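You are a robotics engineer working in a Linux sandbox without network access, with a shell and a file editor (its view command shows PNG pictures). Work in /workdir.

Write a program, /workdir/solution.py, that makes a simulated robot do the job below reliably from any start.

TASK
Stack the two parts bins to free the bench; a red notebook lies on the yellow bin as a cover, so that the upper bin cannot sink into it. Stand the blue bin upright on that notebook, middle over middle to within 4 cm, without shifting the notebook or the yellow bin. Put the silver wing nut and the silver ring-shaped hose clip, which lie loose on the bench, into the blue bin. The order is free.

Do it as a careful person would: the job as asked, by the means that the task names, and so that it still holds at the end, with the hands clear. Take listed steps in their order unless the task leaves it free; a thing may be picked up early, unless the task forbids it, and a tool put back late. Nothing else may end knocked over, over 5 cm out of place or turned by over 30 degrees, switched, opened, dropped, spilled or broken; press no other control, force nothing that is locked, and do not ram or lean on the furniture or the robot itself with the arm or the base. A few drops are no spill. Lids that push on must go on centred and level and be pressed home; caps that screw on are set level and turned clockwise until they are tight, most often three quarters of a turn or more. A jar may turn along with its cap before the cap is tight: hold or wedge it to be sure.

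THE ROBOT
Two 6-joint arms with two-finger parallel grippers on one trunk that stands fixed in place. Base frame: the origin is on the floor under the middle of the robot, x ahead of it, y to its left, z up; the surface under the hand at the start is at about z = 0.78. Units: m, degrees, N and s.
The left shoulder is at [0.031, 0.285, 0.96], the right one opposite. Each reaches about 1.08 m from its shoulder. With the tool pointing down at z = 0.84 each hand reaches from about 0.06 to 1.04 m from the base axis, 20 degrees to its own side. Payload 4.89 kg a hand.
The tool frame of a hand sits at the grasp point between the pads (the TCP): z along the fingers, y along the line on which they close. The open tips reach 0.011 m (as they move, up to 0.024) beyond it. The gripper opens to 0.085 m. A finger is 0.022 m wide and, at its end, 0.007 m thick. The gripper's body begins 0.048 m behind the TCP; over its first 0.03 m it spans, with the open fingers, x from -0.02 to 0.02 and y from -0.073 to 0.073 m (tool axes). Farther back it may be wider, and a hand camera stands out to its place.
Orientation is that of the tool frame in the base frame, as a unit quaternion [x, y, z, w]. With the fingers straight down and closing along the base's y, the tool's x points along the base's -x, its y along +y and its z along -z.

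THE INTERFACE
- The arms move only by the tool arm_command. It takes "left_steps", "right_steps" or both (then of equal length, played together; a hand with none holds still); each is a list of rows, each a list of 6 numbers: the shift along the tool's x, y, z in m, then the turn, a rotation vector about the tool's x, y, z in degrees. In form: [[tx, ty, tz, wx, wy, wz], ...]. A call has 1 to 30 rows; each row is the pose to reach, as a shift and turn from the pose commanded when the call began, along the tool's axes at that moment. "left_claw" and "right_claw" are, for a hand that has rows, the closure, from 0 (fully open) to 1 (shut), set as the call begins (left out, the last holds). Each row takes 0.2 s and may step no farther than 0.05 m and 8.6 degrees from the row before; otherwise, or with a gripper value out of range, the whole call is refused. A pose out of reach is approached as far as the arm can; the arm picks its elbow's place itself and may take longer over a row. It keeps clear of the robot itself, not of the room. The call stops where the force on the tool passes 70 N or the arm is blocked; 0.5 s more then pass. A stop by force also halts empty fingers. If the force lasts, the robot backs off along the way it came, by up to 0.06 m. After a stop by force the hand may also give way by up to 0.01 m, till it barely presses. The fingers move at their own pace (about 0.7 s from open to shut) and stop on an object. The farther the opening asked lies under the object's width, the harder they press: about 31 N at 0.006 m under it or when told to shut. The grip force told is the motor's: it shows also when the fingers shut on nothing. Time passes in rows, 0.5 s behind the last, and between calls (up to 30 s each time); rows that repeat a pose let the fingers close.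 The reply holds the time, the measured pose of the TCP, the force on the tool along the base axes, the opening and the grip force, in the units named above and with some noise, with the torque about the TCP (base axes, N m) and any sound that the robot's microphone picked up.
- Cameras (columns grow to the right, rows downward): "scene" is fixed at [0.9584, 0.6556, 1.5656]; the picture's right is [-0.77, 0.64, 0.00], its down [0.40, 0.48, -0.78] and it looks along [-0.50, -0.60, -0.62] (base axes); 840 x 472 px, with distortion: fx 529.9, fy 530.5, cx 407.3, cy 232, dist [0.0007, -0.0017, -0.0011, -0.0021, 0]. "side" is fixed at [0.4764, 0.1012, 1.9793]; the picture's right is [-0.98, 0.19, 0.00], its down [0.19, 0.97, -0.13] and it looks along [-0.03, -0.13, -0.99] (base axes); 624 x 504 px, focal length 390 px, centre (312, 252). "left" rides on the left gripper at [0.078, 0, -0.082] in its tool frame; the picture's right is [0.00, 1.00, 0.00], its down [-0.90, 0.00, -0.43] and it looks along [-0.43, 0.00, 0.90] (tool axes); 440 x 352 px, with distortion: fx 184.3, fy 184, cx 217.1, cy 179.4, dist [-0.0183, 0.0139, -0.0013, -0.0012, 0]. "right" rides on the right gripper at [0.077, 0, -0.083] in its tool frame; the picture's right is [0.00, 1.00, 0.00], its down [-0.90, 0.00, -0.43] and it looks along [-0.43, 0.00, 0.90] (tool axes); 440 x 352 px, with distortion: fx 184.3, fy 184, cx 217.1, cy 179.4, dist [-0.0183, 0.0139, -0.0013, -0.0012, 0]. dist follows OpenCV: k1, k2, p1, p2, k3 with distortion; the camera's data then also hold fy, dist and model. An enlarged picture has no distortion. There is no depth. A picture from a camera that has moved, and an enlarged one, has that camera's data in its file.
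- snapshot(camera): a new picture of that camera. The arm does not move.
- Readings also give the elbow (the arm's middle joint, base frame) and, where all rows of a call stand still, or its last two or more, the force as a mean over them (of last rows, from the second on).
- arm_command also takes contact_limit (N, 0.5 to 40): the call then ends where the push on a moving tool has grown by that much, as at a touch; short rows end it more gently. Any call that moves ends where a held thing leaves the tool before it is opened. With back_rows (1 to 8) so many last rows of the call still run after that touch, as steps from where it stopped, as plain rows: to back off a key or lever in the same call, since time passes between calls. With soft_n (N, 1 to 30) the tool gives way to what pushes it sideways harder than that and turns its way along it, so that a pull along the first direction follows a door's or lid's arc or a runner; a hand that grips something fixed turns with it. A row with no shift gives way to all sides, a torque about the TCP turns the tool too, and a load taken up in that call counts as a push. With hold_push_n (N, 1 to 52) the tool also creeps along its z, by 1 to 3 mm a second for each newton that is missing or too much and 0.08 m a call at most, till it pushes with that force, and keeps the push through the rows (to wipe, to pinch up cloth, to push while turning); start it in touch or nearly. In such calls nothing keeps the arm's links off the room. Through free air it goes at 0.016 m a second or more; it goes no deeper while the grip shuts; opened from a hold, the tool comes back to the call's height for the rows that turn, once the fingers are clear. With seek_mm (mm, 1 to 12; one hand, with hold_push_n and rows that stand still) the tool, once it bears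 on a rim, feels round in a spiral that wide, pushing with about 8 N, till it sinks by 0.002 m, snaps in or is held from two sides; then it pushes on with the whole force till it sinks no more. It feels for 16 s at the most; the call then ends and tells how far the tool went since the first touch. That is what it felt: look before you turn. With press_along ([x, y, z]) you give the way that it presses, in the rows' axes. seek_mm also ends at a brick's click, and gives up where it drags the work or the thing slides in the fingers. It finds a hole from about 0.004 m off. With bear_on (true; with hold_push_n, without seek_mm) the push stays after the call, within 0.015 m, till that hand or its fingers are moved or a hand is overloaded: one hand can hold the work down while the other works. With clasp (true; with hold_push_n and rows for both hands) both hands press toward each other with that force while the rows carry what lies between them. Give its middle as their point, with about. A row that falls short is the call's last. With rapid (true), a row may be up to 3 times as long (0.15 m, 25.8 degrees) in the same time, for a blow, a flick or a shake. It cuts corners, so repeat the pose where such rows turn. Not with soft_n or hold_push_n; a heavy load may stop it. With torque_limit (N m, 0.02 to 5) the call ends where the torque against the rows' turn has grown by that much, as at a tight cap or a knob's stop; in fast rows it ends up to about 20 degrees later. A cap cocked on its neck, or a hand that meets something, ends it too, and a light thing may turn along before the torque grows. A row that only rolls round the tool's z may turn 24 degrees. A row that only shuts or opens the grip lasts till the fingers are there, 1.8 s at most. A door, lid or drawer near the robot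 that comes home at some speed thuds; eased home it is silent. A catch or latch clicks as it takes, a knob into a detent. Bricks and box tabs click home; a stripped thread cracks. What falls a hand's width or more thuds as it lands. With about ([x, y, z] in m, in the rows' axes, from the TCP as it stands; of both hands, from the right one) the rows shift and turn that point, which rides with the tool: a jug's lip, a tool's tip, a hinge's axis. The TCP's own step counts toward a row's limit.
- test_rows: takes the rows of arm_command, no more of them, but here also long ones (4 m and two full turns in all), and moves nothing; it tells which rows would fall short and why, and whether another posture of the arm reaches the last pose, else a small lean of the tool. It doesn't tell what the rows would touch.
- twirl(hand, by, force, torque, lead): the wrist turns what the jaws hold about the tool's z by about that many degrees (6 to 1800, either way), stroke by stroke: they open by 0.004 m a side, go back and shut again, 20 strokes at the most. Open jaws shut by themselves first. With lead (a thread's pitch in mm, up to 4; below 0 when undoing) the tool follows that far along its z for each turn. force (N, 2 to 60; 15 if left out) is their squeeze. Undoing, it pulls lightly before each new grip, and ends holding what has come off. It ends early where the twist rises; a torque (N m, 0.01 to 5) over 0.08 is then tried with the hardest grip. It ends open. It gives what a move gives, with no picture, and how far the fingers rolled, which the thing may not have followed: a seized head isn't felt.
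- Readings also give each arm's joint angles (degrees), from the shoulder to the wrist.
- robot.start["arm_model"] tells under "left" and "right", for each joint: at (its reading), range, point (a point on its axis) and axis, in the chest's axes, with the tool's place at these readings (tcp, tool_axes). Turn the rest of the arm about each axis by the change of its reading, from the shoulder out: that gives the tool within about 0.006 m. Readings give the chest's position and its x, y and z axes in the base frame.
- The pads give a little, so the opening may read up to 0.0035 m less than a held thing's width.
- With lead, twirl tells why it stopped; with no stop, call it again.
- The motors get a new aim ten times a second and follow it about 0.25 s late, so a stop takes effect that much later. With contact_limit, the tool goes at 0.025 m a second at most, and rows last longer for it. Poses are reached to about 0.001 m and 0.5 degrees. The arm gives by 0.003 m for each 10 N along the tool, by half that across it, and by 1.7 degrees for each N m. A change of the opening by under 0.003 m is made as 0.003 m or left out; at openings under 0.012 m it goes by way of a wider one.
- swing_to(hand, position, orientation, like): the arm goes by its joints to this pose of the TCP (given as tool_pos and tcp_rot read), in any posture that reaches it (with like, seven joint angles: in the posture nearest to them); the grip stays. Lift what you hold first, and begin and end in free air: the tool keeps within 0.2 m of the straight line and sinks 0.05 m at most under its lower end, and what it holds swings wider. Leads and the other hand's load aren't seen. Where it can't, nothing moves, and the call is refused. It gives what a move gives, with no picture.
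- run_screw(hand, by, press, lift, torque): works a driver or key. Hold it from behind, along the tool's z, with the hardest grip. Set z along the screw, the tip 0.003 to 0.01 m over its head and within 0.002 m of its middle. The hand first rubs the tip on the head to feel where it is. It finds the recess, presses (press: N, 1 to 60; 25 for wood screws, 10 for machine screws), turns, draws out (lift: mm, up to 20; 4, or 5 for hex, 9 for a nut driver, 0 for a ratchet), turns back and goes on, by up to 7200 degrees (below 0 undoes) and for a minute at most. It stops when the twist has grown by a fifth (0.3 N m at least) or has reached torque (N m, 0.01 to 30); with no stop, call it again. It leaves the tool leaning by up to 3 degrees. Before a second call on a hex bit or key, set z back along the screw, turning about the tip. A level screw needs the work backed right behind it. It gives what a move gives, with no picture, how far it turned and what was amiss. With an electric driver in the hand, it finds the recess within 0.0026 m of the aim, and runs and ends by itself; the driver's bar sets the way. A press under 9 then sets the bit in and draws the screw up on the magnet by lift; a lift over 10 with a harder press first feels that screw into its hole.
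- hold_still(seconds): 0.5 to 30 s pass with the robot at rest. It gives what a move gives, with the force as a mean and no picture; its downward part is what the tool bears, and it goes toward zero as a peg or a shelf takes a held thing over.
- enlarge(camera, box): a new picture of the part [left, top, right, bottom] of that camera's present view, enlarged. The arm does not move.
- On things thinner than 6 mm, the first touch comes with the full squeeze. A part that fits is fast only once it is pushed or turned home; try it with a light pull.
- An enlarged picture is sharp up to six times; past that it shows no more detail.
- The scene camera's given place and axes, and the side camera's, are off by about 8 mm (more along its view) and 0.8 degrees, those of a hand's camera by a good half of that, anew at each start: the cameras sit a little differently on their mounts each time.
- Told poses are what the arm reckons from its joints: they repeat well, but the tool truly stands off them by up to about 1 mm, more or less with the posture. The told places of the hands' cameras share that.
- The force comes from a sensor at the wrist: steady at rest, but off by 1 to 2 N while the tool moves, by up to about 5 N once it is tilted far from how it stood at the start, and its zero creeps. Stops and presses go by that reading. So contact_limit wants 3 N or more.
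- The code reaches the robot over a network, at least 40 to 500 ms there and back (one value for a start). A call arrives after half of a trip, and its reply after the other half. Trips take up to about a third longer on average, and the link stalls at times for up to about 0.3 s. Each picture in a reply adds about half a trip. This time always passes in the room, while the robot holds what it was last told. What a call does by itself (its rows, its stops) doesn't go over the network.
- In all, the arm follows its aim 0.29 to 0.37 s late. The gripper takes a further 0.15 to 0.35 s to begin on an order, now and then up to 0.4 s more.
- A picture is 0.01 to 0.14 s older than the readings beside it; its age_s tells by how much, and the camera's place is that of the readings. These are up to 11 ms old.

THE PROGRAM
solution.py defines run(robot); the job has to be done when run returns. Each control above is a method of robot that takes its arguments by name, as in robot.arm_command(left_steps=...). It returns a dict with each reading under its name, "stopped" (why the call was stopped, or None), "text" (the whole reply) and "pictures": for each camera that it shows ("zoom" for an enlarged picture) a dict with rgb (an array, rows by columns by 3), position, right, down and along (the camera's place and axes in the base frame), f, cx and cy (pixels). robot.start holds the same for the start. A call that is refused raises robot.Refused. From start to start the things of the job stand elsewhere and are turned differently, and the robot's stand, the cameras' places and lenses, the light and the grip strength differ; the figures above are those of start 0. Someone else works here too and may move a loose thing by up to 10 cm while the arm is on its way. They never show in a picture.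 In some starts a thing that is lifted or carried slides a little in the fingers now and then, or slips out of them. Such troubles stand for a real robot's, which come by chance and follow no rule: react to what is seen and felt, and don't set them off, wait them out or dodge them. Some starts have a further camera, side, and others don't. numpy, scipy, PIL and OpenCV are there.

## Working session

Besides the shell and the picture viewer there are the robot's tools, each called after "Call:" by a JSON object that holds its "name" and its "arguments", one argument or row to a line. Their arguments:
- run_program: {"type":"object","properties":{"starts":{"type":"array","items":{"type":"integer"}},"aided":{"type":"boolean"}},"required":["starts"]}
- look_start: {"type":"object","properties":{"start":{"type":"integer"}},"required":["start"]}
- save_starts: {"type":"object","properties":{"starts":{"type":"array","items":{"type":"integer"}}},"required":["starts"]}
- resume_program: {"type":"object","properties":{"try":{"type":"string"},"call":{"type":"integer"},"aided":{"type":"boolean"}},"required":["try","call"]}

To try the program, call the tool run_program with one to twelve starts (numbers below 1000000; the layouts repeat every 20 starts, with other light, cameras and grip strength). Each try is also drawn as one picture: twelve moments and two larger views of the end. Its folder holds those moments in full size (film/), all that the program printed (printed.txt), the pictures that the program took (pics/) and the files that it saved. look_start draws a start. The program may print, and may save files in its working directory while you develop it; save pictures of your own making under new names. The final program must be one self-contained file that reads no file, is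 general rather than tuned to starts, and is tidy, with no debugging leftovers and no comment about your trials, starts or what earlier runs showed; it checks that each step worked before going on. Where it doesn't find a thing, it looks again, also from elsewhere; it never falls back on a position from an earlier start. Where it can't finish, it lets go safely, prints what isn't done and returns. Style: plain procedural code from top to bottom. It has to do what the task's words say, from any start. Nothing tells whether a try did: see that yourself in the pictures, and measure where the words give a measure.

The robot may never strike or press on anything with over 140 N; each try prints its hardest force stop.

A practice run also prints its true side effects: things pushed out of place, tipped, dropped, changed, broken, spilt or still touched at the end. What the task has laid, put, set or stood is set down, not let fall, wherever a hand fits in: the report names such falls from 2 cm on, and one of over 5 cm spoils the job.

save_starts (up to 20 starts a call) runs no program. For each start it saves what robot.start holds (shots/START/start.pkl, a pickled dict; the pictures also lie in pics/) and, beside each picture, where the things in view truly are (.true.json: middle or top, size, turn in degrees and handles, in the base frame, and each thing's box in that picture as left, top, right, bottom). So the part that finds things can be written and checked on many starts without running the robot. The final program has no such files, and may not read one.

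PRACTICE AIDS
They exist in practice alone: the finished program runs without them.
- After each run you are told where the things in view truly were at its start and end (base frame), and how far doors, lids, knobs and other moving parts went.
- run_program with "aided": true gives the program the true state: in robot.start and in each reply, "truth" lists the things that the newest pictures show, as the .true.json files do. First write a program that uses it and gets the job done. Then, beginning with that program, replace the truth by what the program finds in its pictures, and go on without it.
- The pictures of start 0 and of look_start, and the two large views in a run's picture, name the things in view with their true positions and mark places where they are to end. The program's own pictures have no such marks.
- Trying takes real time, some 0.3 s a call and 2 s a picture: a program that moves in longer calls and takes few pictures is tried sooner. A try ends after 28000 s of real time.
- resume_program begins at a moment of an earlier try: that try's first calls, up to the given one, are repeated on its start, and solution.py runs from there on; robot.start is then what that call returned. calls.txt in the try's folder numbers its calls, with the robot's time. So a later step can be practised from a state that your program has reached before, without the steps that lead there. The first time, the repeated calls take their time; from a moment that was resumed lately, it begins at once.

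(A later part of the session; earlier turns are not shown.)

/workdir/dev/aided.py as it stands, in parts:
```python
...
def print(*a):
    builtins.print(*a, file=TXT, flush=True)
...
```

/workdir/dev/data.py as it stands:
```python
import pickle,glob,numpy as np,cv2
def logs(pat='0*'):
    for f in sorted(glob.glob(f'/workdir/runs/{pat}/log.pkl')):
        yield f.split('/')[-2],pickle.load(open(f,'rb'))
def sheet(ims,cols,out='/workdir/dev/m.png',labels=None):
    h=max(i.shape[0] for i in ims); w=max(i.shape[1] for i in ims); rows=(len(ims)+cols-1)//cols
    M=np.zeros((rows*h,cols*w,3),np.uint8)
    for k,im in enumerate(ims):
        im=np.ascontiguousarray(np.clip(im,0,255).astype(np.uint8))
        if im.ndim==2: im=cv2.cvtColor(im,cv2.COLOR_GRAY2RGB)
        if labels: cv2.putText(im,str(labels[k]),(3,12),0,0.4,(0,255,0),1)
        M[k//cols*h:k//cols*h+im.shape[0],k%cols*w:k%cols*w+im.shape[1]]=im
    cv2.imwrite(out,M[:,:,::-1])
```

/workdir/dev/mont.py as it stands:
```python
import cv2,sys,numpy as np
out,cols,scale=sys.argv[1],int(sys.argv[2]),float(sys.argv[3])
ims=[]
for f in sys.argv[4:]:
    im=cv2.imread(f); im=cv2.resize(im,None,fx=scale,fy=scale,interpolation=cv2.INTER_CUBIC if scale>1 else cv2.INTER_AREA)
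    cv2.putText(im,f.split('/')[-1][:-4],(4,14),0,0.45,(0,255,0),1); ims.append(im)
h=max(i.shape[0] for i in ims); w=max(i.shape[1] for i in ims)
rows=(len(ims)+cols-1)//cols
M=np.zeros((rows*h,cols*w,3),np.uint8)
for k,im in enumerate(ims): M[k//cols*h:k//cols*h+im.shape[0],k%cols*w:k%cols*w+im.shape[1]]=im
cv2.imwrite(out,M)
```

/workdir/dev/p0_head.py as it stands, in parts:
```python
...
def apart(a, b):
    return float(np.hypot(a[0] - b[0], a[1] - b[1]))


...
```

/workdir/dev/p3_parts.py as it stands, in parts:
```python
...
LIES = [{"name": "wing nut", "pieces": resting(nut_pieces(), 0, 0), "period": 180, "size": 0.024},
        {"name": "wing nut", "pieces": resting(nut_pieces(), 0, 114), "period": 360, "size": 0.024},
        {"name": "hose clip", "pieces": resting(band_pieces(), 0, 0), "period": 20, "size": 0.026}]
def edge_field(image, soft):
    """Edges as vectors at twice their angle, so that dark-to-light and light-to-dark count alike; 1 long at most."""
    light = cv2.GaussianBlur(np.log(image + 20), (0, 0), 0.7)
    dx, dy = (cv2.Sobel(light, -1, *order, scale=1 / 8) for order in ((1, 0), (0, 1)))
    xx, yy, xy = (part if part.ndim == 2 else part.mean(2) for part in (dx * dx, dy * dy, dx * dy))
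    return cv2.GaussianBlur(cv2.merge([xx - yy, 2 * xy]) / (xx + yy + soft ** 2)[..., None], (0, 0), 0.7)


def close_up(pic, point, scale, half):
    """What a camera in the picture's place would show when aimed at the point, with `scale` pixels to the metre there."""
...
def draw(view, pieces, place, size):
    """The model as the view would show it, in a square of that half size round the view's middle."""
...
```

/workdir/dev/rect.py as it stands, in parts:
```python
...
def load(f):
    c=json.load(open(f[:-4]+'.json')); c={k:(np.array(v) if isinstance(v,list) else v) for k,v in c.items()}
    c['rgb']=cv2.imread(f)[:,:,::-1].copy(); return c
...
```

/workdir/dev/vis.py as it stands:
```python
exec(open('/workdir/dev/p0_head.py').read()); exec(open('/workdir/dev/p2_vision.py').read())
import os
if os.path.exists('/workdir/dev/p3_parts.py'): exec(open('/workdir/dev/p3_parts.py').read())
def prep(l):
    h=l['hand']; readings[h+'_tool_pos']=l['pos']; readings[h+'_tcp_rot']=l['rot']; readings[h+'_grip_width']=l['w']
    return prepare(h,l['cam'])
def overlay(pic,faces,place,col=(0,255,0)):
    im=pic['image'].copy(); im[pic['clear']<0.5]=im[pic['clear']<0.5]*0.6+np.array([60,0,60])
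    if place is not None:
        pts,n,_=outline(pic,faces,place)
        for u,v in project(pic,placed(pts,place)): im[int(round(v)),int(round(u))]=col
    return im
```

```bash
cd /workdir/dev && cat > t8.py <<'E'
from data import *; from vis import *
import vis
C=pickle.load(open('/tmp/C.pkl','rb'))
ims=[];lab=[]
for k in (0,1):
  for labl,sg,N in ((0,-1,12),(1,1,4)):
    seen=[]
    for c in sorted([c for c in C if c[6]==labl and c[3]==k],key=lambda c:sg*c[5]):
        if any(s[0]==c[0] and apart(s[4],c[4])<0.01 and s[1]==c[1] for s in seen): continue
        seen.append(c)
        if len(seen)>N: break
        v=close_up(c[2],c[4][:3],3000,0.036); d=draw(v,LIES[k]['pieces'],c[4],int(0.036*3000))
        im=v['image'].copy(); e=cv2.Canny(np.uint8(d),40,80)>0; im[e]=im[e]*0.5+(0,127,0)
        ims.append(im); lab.append(f'{labl} {c[1][:5]} {c[5]:.2f}')
sheet(ims,8,labels=lab)
E
python3 t8.py
```

```text
(no output)
```

View /workdir/dev/m.png

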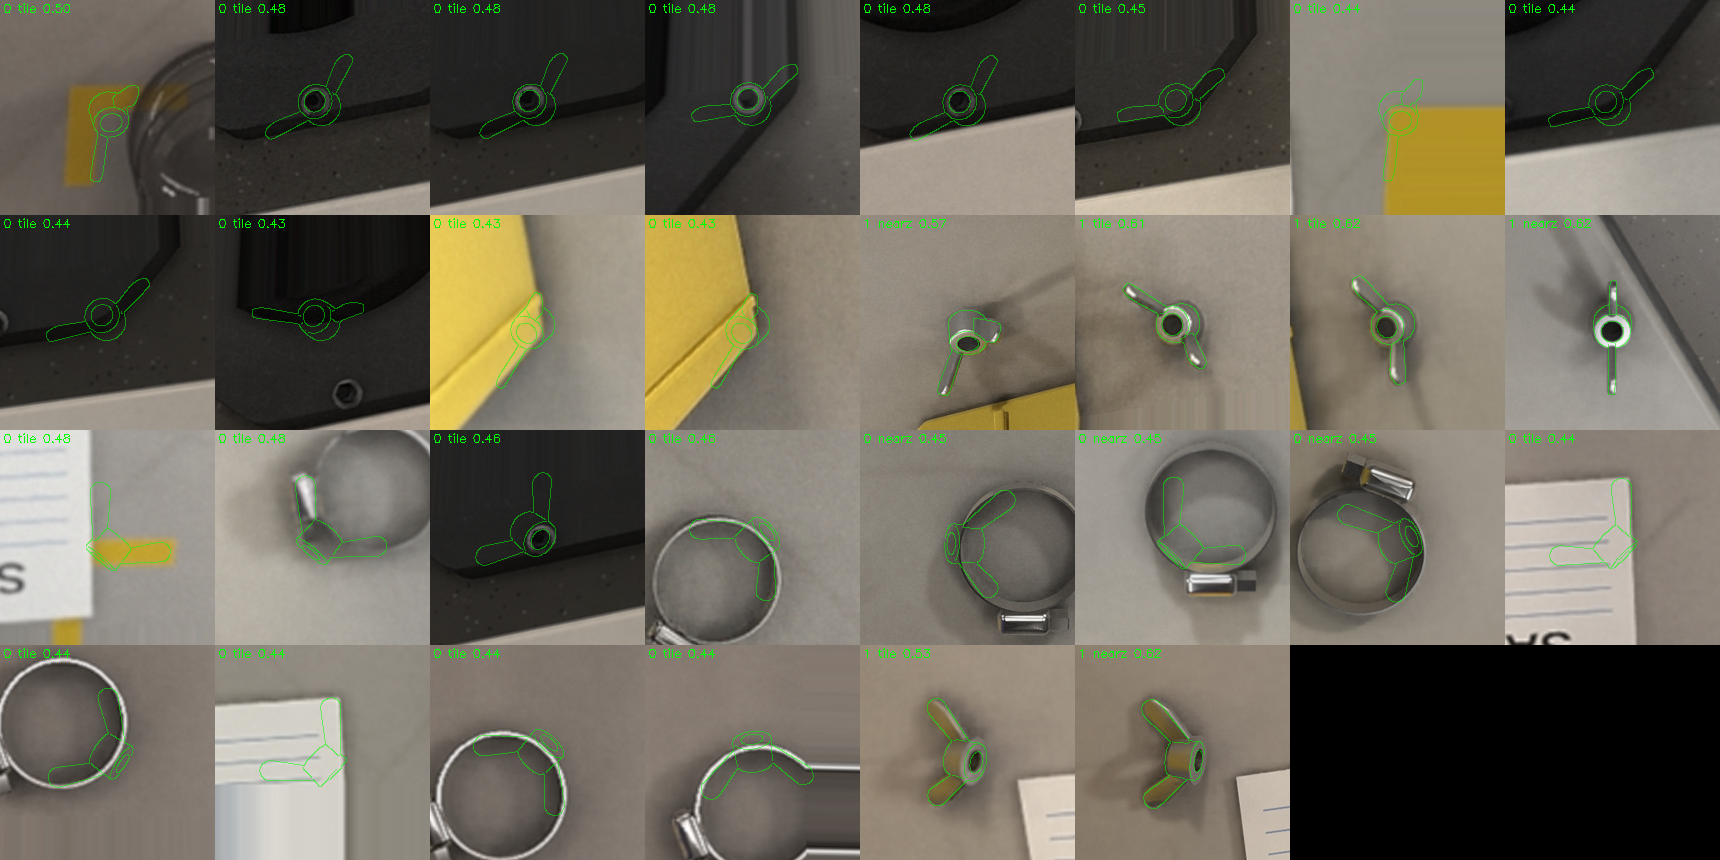

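```bash
cd /workdir/dev && cat > t7.py <<'E'
from data import *; from vis import *
import vis
cv2.setNumThreads(1)
np.set_printoptions(precision=2,suppress=True,linewidth=200)
C=[c for c in pickle.load(open('/tmp/C.pkl','rb')) if c[6]>=0 and c[5]>0.35 or c[6]==0 and c[3]==2 and c[5]>0.3]
def cover(pic,lie,place,scale,soft,thr,sig):
    vis.SOFT=soft
    view=close_up(pic,place[:3],scale,lie['size']+0.002)
    size=view['centre'][0]
    drawn=draw(view,lie['pieces'],place,size); T=edge_field(drawn,0.04)
    p,t=(cv2.GaussianBlur(x,(0,0),sig*scale) for x in ((T*view['edges']).sum(2),(T**2).sum(2)))
    own=(T**2).sum(2)
    return (np.clip(p/(t+1e-9)/thr,0,1)*own).sum()/own.sum()
def report(name,sc):
    sc=np.array(sc); out=name
    for k in range(3):
        for tg in (True,False):
            pos=np.sort([s for s,c in zip(sc,C) if c[3]==k and c[6]==1 and (c[1]=='tile')==tg]); neg=np.sort([s for s,c in zip(sc,C) if c[3]==k and c[6]==0 and (c[1]=='tile')==tg])[::-1]
            out+=f" | {pos[0]:.2f} {np.median(pos):.2f} / {neg[0] if len(neg) else 0:.2f}"
    print(out,flush=True)
base=np.array([c[5] for c in C])
report('base'.ljust(32),base)
for args in [(1600,0.035,0.15,0.001),(1600,0.035,0.08,0.001),(1600,0.035,0.15,0.0005),(1600,0.035,0.15,0.002),(1600,0.02,0.25,0.001),(1600,0.02,0.15,0.001),(1600,0.01,0.3,0.001)]:
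    cv=np.array([cover(c[2],LIES[c[3]],c[4],*args) for c in C])
    report(str(args).ljust(32),cv); report('   x'.ljust(32),cv*base)
E
time python3 t7.py
```

```text
base                             | 0.61 0.65 / 0.50 | 0.57 0.65 / 0.41 | 0.53 0.57 / 0.48 | 0.62 0.62 / 0.45 | 0.63 0.79 / 0.45 | 0.65 0.70 / 0.37
(1600, 0.035, 0.15, 0.001)       | 0.89 0.93 / 0.83 | 0.87 0.92 / 0.78 | 0.91 0.91 / 0.88 | 0.94 0.94 / 0.87 | 0.77 0.99 / 0.75 | 0.94 0.99 / 0.62
   x                             | 0.55 0.61 / 0.39 | 0.50 0.58 / 0.32 | 0.49 0.52 / 0.42 | 0.58 0.59 / 0.39 | 0.57 0.78 / 0.34 | 0.61 0.70 / 0.23
(1600, 0.035, 0.08, 0.001)       | 0.91 0.94 / 0.86 | 0.89 0.94 / 0.83 | 0.92 0.93 / 0.91 | 0.95 0.95 / 0.89 | 0.78 0.99 / 0.80 | 0.95 1.00 / 0.67
   x                             | 0.56 0.61 / 0.42 | 0.51 0.60 / 0.34 | 0.49 0.53 / 0.43 | 0.59 0.59 / 0.40 | 0.57 0.79 / 0.36 | 0.62 0.70 / 0.25
(1600, 0.035, 0.15, 0.0005)      | 0.86 0.90 / 0.79 | 0.83 0.88 / 0.74 | 0.87 0.88 / 0.84 | 0.92 0.92 / 0.84 | 0.76 0.97 / 0.72 | 0.91 0.97 / 0.60
   x                             | 0.54 0.58 / 0.35 | 0.47 0.57 / 0.30 | 0.47 0.50 / 0.40 | 0.57 0.57 / 0.37 | 0.56 0.77 / 0.33 | 0.59 0.69 / 0.22
(1600, 0.035, 0.15, 0.002)       | 0.94 0.98 / 0.93 | 0.89 0.97 / 0.91 | 0.99 0.99 / 0.95 | 0.98 0.98 / 0.95 | 0.79 1.00 / 0.81 | 0.99 1.00 / 0.66
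   x                             | 0.58 0.63 / 0.46 | 0.51 0.62 / 0.37 | 0.53 0.56 / 0.45 | 0.61 0.61 / 0.42 | 0.58 0.79 / 0.37 | 0.64 0.70 / 0.25
(1600, 0.02, 0.25, 0.001)        | 0.88 0.92 / 0.81 | 0.86 0.91 / 0.76 | 0.90 0.90 / 0.88 | 0.93 0.94 / 0.86 | 0.76 0.99 / 0.73 | 0.93 0.99 / 0.64
   x                             | 0.54 0.60 / 0.39 | 0.49 0.58 / 0.31 | 0.48 0.51 / 0.42 | 0.58 0.58 / 0.38 | 0.56 0.78 / 0.33 | 0.60 0.70 / 0.24
(1600, 0.02, 0.15, 0.001)        | 0.91 0.93 / 0.85 | 0.88 0.93 / 0.82 | 0.92 0.92 / 0.90 | 0.94 0.94 / 0.88 | 0.77 0.99 / 0.78 | 0.94 0.99 / 0.68
   x                             | 0.56 0.61 / 0.41 | 0.50 0.60 / 0.33 | 0.49 0.52 / 0.43 | 0.59 0.59 / 0.39 | 0.57 0.78 / 0.35 | 0.61 0.70 / 0.25
(1600, 0.01, 0.3, 0.001)         | 0.88 0.91 / 0.81 | 0.86 0.92 / 0.77 | 0.89 0.90 / 0.88 | 0.93 0.93 / 0.85 | 0.76 0.98 / 0.73 | 0.92 0.99 / 0.68
   x                             | 0.54 0.59 / 0.40 | 0.49 0.59 / 0.31 | 0.48 0.51 / 0.42 | 0.58 0.58 / 0.38 | 0.56 0.78 / 0.33 | 0.60 0.70 / 0.25
real	0m12.490s
user	0m12.516s
sys	0m0.168s
```

```bash
cd /workdir/dev && cat > t7.py <<'E'
from data import *; from vis import *
import vis
cv2.setNumThreads(1)
np.set_printoptions(precision=2,suppress=True,linewidth=200)
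C=[c for c in pickle.load(open('/tmp/C.pkl','rb')) if c[6]>=0 and c[5]>0.35 or c[6]==0 and c[3]==2 and c[5]>0.3]
def sc(pic,lie,place,scale,soft,marg,eps,pw):
    vis.SOFT=soft
    view=close_up(pic,place[:3],scale,lie['size']+marg+0.001)
    size=view['centre'][0]-2
    drawn=draw(view,lie['pieces'],place,size); T=edge_field(drawn,0.04)
    m=2*int(marg*scale)+1
    near=cv2.dilate(np.float32(drawn<250),cv2.getStructuringElement(cv2.MORPH_ELLIPSE,(m,m)))
    F=view['edges']; 
    if pw!=1:
        F=F*(np.linalg.norm(F,axis=2,keepdims=True)+1e-6)**(pw-1)
    F=np.float32(F)
    own=(T**2).sum()
    en=cv2.matchTemplate((F**2).sum(2),near,cv2.TM_CCORR).clip(0)
    return (cv2.matchTemplate(F,T,cv2.TM_CCORR)/np.sqrt(own*(en+eps*own))).max()
def report(name,sc):
    sc=np.array(sc); out=name
    for k in range(3):
        for tg in (True,False):
            pos=np.sort([s for s,c in zip(sc,C) if c[3]==k and c[6]==1 and (c[1]=='tile')==tg]); neg=np.sort([s for s,c in zip(sc,C) if c[3]==k and c[6]==0 and (c[1]=='tile')==tg])[::-1]
            out+=f" | {pos[0]:.2f} {np.median(pos):.2f} / {neg[0] if len(neg) else 0:.2f}"
    print(out,flush=True)
for args in [(1600,0.035,0.003,0.05,1),(1600,0.035,0.006,0.05,1),(1600,0.035,0.01,0.05,1),(1600,0.035,0.006,0.3,1),(1600,0.035,0.006,1,1),(1600,0.02,0.006,0.3,1),(1600,0.02,0.006,1,1),(1600,0.035,0.006,0.3,0.6),(2400,0.025,0.006,0.3,1),(2400,0.015,0.006,0.5,1)]:
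    report(str(args).ljust(32),[sc(c[2],LIES[c[3]],c[4],*args) for c in C])
E
time python3 t7.py
```

```text
(1600, 0.035, 0.003, 0.05, 1)    | 0.61 0.65 / 0.48 | 0.56 0.65 / 0.41 | 0.59 0.59 / 0.48 | 0.62 0.62 / 0.45 | 0.66 0.79 / 0.45 | 0.64 0.70 / 0.37
(1600, 0.035, 0.006, 0.05, 1)    | 0.57 0.60 / 0.44 | 0.50 0.60 / 0.35 | 0.54 0.55 / 0.46 | 0.57 0.57 / 0.40 | 0.54 0.67 / 0.39 | 0.50 0.59 / 0.31
(1600, 0.035, 0.01, 0.05, 1)     | 0.55 0.57 / 0.40 | 0.42 0.53 / 0.32 | 0.52 0.53 / 0.44 | 0.54 0.54 / 0.37 | 0.49 0.61 / 0.37 | 0.46 0.54 / 0.29
(1600, 0.035, 0.006, 0.3, 1)     | 0.51 0.54 / 0.39 | 0.44 0.52 / 0.32 | 0.48 0.48 / 0.42 | 0.51 0.51 / 0.36 | 0.50 0.61 / 0.34 | 0.45 0.53 / 0.25
(1600, 0.035, 0.006, 1, 1)       | 0.40 0.45 / 0.31 | 0.34 0.41 / 0.26 | 0.38 0.38 / 0.34 | 0.42 0.42 / 0.29 | 0.41 0.51 / 0.28 | 0.37 0.43 / 0.18
(1600, 0.02, 0.006, 0.3, 1)      | 0.49 0.52 / 0.38 | 0.43 0.51 / 0.32 | 0.46 0.46 / 0.42 | 0.49 0.49 / 0.37 | 0.47 0.58 / 0.35 | 0.46 0.53 / 0.30
(1600, 0.02, 0.006, 1, 1)        | 0.41 0.44 / 0.31 | 0.36 0.42 / 0.28 | 0.39 0.39 / 0.36 | 0.42 0.43 / 0.32 | 0.42 0.50 / 0.29 | 0.40 0.46 / 0.24
(1600, 0.035, 0.006, 0.3, 0.6)   | 0.50 0.53 / 0.39 | 0.45 0.53 / 0.32 | 0.48 0.48 / 0.42 | 0.51 0.51 / 0.36 | 0.49 0.61 / 0.35 | 0.48 0.55 / 0.29
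(2400, 0.025, 0.006, 0.3, 1)     | 0.49 0.52 / 0.37 | 0.46 0.53 / 0.25 | 0.46 0.46 / 0.34 | 0.49 0.49 / 0.32 | 0.47 0.58 / 0.31 | 0.45 0.50 / 0.22
(2400, 0.015, 0.006, 0.5, 1)     | 0.44 0.48 / 0.34 | 0.42 0.47 / 0.25 | 0.41 0.42 / 0.33 | 0.44 0.44 / 0.31 | 0.42 0.52 / 0.29 | 0.42 0.46 / 0.24
real	0m39.927s
user	0m39.981s
sys	0m0.137s
```

```bash
cd /workdir/dev && python3 - <<'E'
import json,glob,pickle,numpy as np
for s in range(20):
    T={}
    for f in glob.glob(f'/workdir/shots/{s}/pics/*.true.json'):
        d=json.load(open(f)); 
        for t in (d if isinstance(d,list) else d.get('things',d.get('truth',[]))): T[t['name']]=t
    st=pickle.load(open(f'/workdir/shots/{s}/start.pkl','rb'))
    if s==0:
        for t in T.values(): print(t)
        print(st['arm_model']['left'])
    print(s,st['left_tool_pos'],st['left_tcp_rot'],st['right_tool_pos'],st['right_tcp_rot'],{k[:6]:(t['centre'][:2],t.get('yaw')) for k,t in T.items() if k in('notebook','bin of washers','wing nut','hose clip')})
E
```

```text
{'name': 'bin of washers', 'centre': [0.615, -0.291, 0.842], 'size': [0.15, 0.235, 0.125], 'yaw': -125.0, 'tilt': 0, 'foot_top_z': [0.78, 0.905], 'handles': [[0.522, -0.225, 0.845]], 'box': [-6, 134, 100, 234]}
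{'name': 'notebook', 'centre': [0.63, 0.05, 0.911], 'size': [0.155, 0.21, 0.013], 'yaw': -90.0, 'tilt': 0, 'foot_top_z': [0.905, 0.918], 'box': [123, 164, 191, 233]}
{'name': 'wing nut', 'centre': [0.493, 0.428, 0.79], 'size': [0.038, 0.012, 0.019], 'yaw': -142.0, 'tilt': 0, 'foot_top_z': [0.78, 0.799], 'box': [288, 136, 296, 147]}
{'name': 'hose clip', 'centre': [0.555, 0.26, 0.786], 'size': [0.042, 0.049, 0.012], 'yaw': -25.0, 'tilt': 0, 'foot_top_z': [0.78, 0.792], 'box': [226, 153, 243, 167]}
{'name': 'washer', 'centre': [0.567, -0.189, 0.785], 'size': [0.024, 0.024, 0.003], 'yaw': -139.0, 'tilt': 0, 'foot_top_z': [0.784, 0.787]}
{'at': [12.1, -9.13, 0.0, 81.11, 71.97, 90.0, 12.08], 'range': [[-170.0, 170.0], [-95.0, 112.0], [0.0, 0.0], [2.0, 164.0], [-66.0, 273.0], [-170.0, 170.0], [-175.0, 175.0]], 'point': [[0.06, 0.42, 0.0], [0.0311, 0.2851, 0.0], [0.0311, 0.2851, 0.0], [-0.0074, 0.4273, 0.4196], [0.3571, 0.3491, 0.5409], [0.3305, 0.225, 0.5409], [0.4282, 0.204, 0.4408]], 'axis': [[0.0, 0.0, -1.0], [0.2096, 0.9778, 0.0], [0.0, 0.0, 0.0], [0.2096, 0.9778, 0.0], [-0.2096, -0.9778, 0.0], [0.9778, -0.2096, -0.0003], [0.0003, -0.0001, 1.0]], 'slides': [False, False, False, False, False, False, False], 'tcp': [0.4282, 0.204, 0.2988], 'tool_axes': [[-1.0, 0.0003, 0.0003], [0.0003, 1.0, 0.0001], [-0.0003, 0.0001, -1.0]]}
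0 [0.4283, 0.2039, 1.2589] [0.0, 1.0, 0.0, 0.0] [0.5524, -0.2469, 1.1648] [0.0, 1.0, 0.0, 0.0] {'bin of': ([0.615, -0.291], -125.0), 'notebo': ([0.63, 0.05], -90.0), 'wing n': ([0.493, 0.428], -142.0), 'hose c': ([0.555, 0.26], -25.0)}
1 [0.4976, 0.2584, 1.242] [0.0, 1.0, 0.0, 0.001] [0.5148, -0.2226, 1.2218] [0.001, 1.0, 0.0, 0.0] {'bin of': ([0.646, -0.259], -11.0), 'notebo': ([0.63, 0.05], -90.0), 'wing n': ([0.588, 0.175], 85.0), 'hose c': ([0.61, 0.308], 121.0)}
2 [0.4594, 0.1193, 1.2047] [0.0, 1.0, 0.0, 0.001] [0.4613, -0.3183, 1.198] [0.0, 1.0, 0.0, 0.0] {'bin of': ([0.595, -0.472], 59.0), 'notebo': ([0.63, 0.0], -90.0), 'wing n': ([0.614, 0.11], 15.0), 'hose c': ([0.534, 0.15], -57.0)}
3 [0.546, 0.1255, 1.1546] [0.0, 1.0, 0.0, 0.0] [0.5304, -0.3469, 1.2003] [0.0, 1.0, 0.0, 0.0] {'bin of': ([0.658, -0.415], -42.0), 'notebo': ([0.63, 0.0], -90.0), 'wing n': ([0.557, 0.114], 36.0), 'hose c': ([0.658, 0.361], 57.0)}
4 [0.5852, 0.3633, 1.1948] [0.0, 1.0, 0.0, 0.001] [0.4469, -0.1597, 1.2428] [0.0, 1.0, -0.002, 0.0] {'bin of': ([0.697, -0.234], -116.0), 'notebo': ([0.63, 0.05], -90.0), 'wing n': ([0.661, 0.451], 137.0), 'hose c': ([0.566, 0.363], 23.0)}
5 [0.4359, 0.1874, 1.256] [0.0, 1.0, 0.0, 0.0] [0.5102, -0.3038, 1.1892] [0.0, 1.0, 0.0, 0.0] {'bin of': ([0.717, -0.317], 100.0), 'notebo': ([0.68, 0.0], -90.0), 'wing n': ([0.561, 0.152], -33.0), 'hose c': ([0.641, 0.279], 80.0)}
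6 [0.3724, 0.1091, 1.2396] [0.0, 1.0, 0.0, 0.0] [0.5514, -0.4652, 1.215] [0.0, 1.0, 0.0, -0.001] {'bin of': ([0.649, -0.537], -98.0), 'notebo': ([0.68, -0.05], -90.0), 'wing n': ([0.539, 0.094], -100.0), 'hose c': ([0.682, 0.342], -139.0)}
7 [0.3857, 0.0454, 1.2536] [0.0, 1.0, 0.0, 0.0] [0.4551, -0.3257, 1.239] [-0.001, 1.0, -0.001, 0.0] {'bin of': ([0.643, -0.515], -57.0), 'notebo': ([0.68, -0.05], -90.0), 'wing n': ([0.729, 0.051], -2.0), 'hose c': ([0.546, 0.383], -93.0)}
8 [0.4465, 0.1604, 1.2284] [0.0, 1.0, -0.001, 0.0] [0.4216, -0.2165, 1.2536] [0.0, 1.0, 0.0, 0.0] {'bin of': ([0.544, -0.51], -122.0), 'notebo': ([0.58, 0.0], -90.0), 'wing n': ([0.651, 0.393], -72.0), 'hose c': ([0.503, 0.384], -21.0)}
9 [0.5852, 0.2581, 1.1606] [0.0, 1.0, 0.0, 0.0] [0.4282, -0.2034, 1.2497] [0.0, 1.0, 0.0, 0.0] {'bin of': ([0.561, -0.42], 154.0), 'notebo': ([0.63, 0.0], -90.0), 'wing n': ([0.471, 0.273], -82.0), 'hose c': ([0.582, 0.342], 50.0)}
10 [0.3744, 0.1043, 1.2433] [-0.002, 1.0, 0.0, 0.001] [0.4934, -0.267, 1.2505] [0.0, 1.0, 0.0, 0.001] {'bin of': ([0.598, -0.501], 70.0), 'notebo': ([0.63, 0.0], -90.0), 'wing n': ([0.567, 0.246], 66.0), 'hose c': ([0.655, 0.234], 144.0)}
11 [0.5174, 0.2155, 1.199] [0.0, 1.0, 0.0, 0.0] [0.5164, -0.2176, 1.1982] [0.0, 1.0, 0.0, 0.0] {'bin of': ([0.601, -0.416], -173.0), 'notebo': ([0.58, -0.05], -90.0), 'wing n': ([0.593, 0.372], -107.0), 'hose c': ([0.475, 0.481], -58.0)}
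12 [0.5352, 0.1667, 1.165] [-0.001, 1.0, 0.0, 0.001] [0.449, -0.1526, 1.2052] [0.0, 1.0, 0.001, 0.001] {'bin of': ([0.646, -0.213], -76.0), 'notebo': ([0.58, 0.0], -90.0), 'wing n': ([0.518, 0.154], -158.0), 'hose c': ([0.627, 0.197], -133.0)}
13 [0.4471, 0.1582, 1.2027] [0.0, 1.0, 0.0, 0.001] [0.4854, -0.2809, 1.2577] [0.0, 1.0, 0.0, -0.001] {'bin of': ([0.565, -0.42], 115.0), 'notebo': ([0.63, 0.0], -90.0), 'wing n': ([0.707, 0.222], -98.0), 'hose c': ([0.505, 0.404], 91.0)}
14 [0.5137, 0.2232, 1.1569] [0.0, 1.0, 0.0, 0.0] [0.4706, -0.3045, 1.2398] [0.0, 1.0, 0.0, 0.001] {'bin of': ([0.665, -0.286], 83.0), 'notebo': ([0.63, -0.05], -90.0), 'wing n': ([0.667, 0.127], 21.0), 'hose c': ([0.5, 0.25], -155.0)}
15 [0.5082, 0.2368, 1.1515] [-0.001, 1.0, -0.001, -0.001] [0.425, -0.2109, 1.2424] [0.001, 1.0, 0.0, 0.001] {'bin of': ([0.601, -0.349], -48.0), 'notebo': ([0.58, 0.0], -90.0), 'wing n': ([0.574, 0.166], 34.0), 'hose c': ([0.467, 0.456], 149.0)}
16 [0.5194, 0.2121, 1.2167] [0.0, 1.0, 0.0, 0.0] [0.5246, -0.1973, 1.1567] [0.0, 1.0, 0.0, 0.0] {'bin of': ([0.608, -0.333], 24.0), 'notebo': ([0.58, 0.0], -90.0), 'wing n': ([0.507, 0.185], 70.0), 'hose c': ([0.588, 0.41], -111.0)}
17 [0.4353, 0.1896, 1.2345] [0.0, 1.0, -0.001, 0.001] [0.502, -0.2496, 1.1614] [0.0, 1.0, 0.0, 0.0] {'bin of': ([0.607, -0.325], 68.0), 'notebo': ([0.58, 0.05], -90.0), 'wing n': ([0.425, 0.364], 59.0), 'hose c': ([0.557, 0.326], 7.0)}
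18 [0.4514, 0.1449, 1.204] [0.001, 1.0, -0.001, 0.001] [0.4526, -0.1422, 1.2075] [0.0, 1.0, 0.0, 0.001] {'bin of': ([0.519, -0.255], 67.0), 'notebo': ([0.58, 0.0], -90.0), 'wing n': ([0.576, 0.209], 83.0), 'hose c': ([0.488, 0.302], 106.0)}
19 [0.4557, 0.1316, 1.1961] [0.0, 1.0, 0.0, 0.0] [0.4687, -0.3074, 1.2185] [0.0, 1.0, 0.0, 0.0] {'bin of': ([0.556, -0.385], 130.0), 'notebo': ([0.58, 0.0], -90.0), 'wing n': ([0.506, 0.293], -44.0), 'hose c': ([0.521, 0.156], 68.0)}
```

```bash
cd /workdir/dev && python3 mont.py m.png 2 1.0 ../shots/4/pics/000_scene.png ../shots/7/pics/000_scene.png ../shots/12/pics/000_scene.png ../shots/13/pics/000_scene.png; ls ../shots/4/pics
```

```text
000_left.json
000_left.png
000_left.true.json
000_right.json
000_right.png
000_right.true.json
000_scene.json
000_scene.png
000_scene.true.json
000_side.json
000_side.png
000_side.true.json
```

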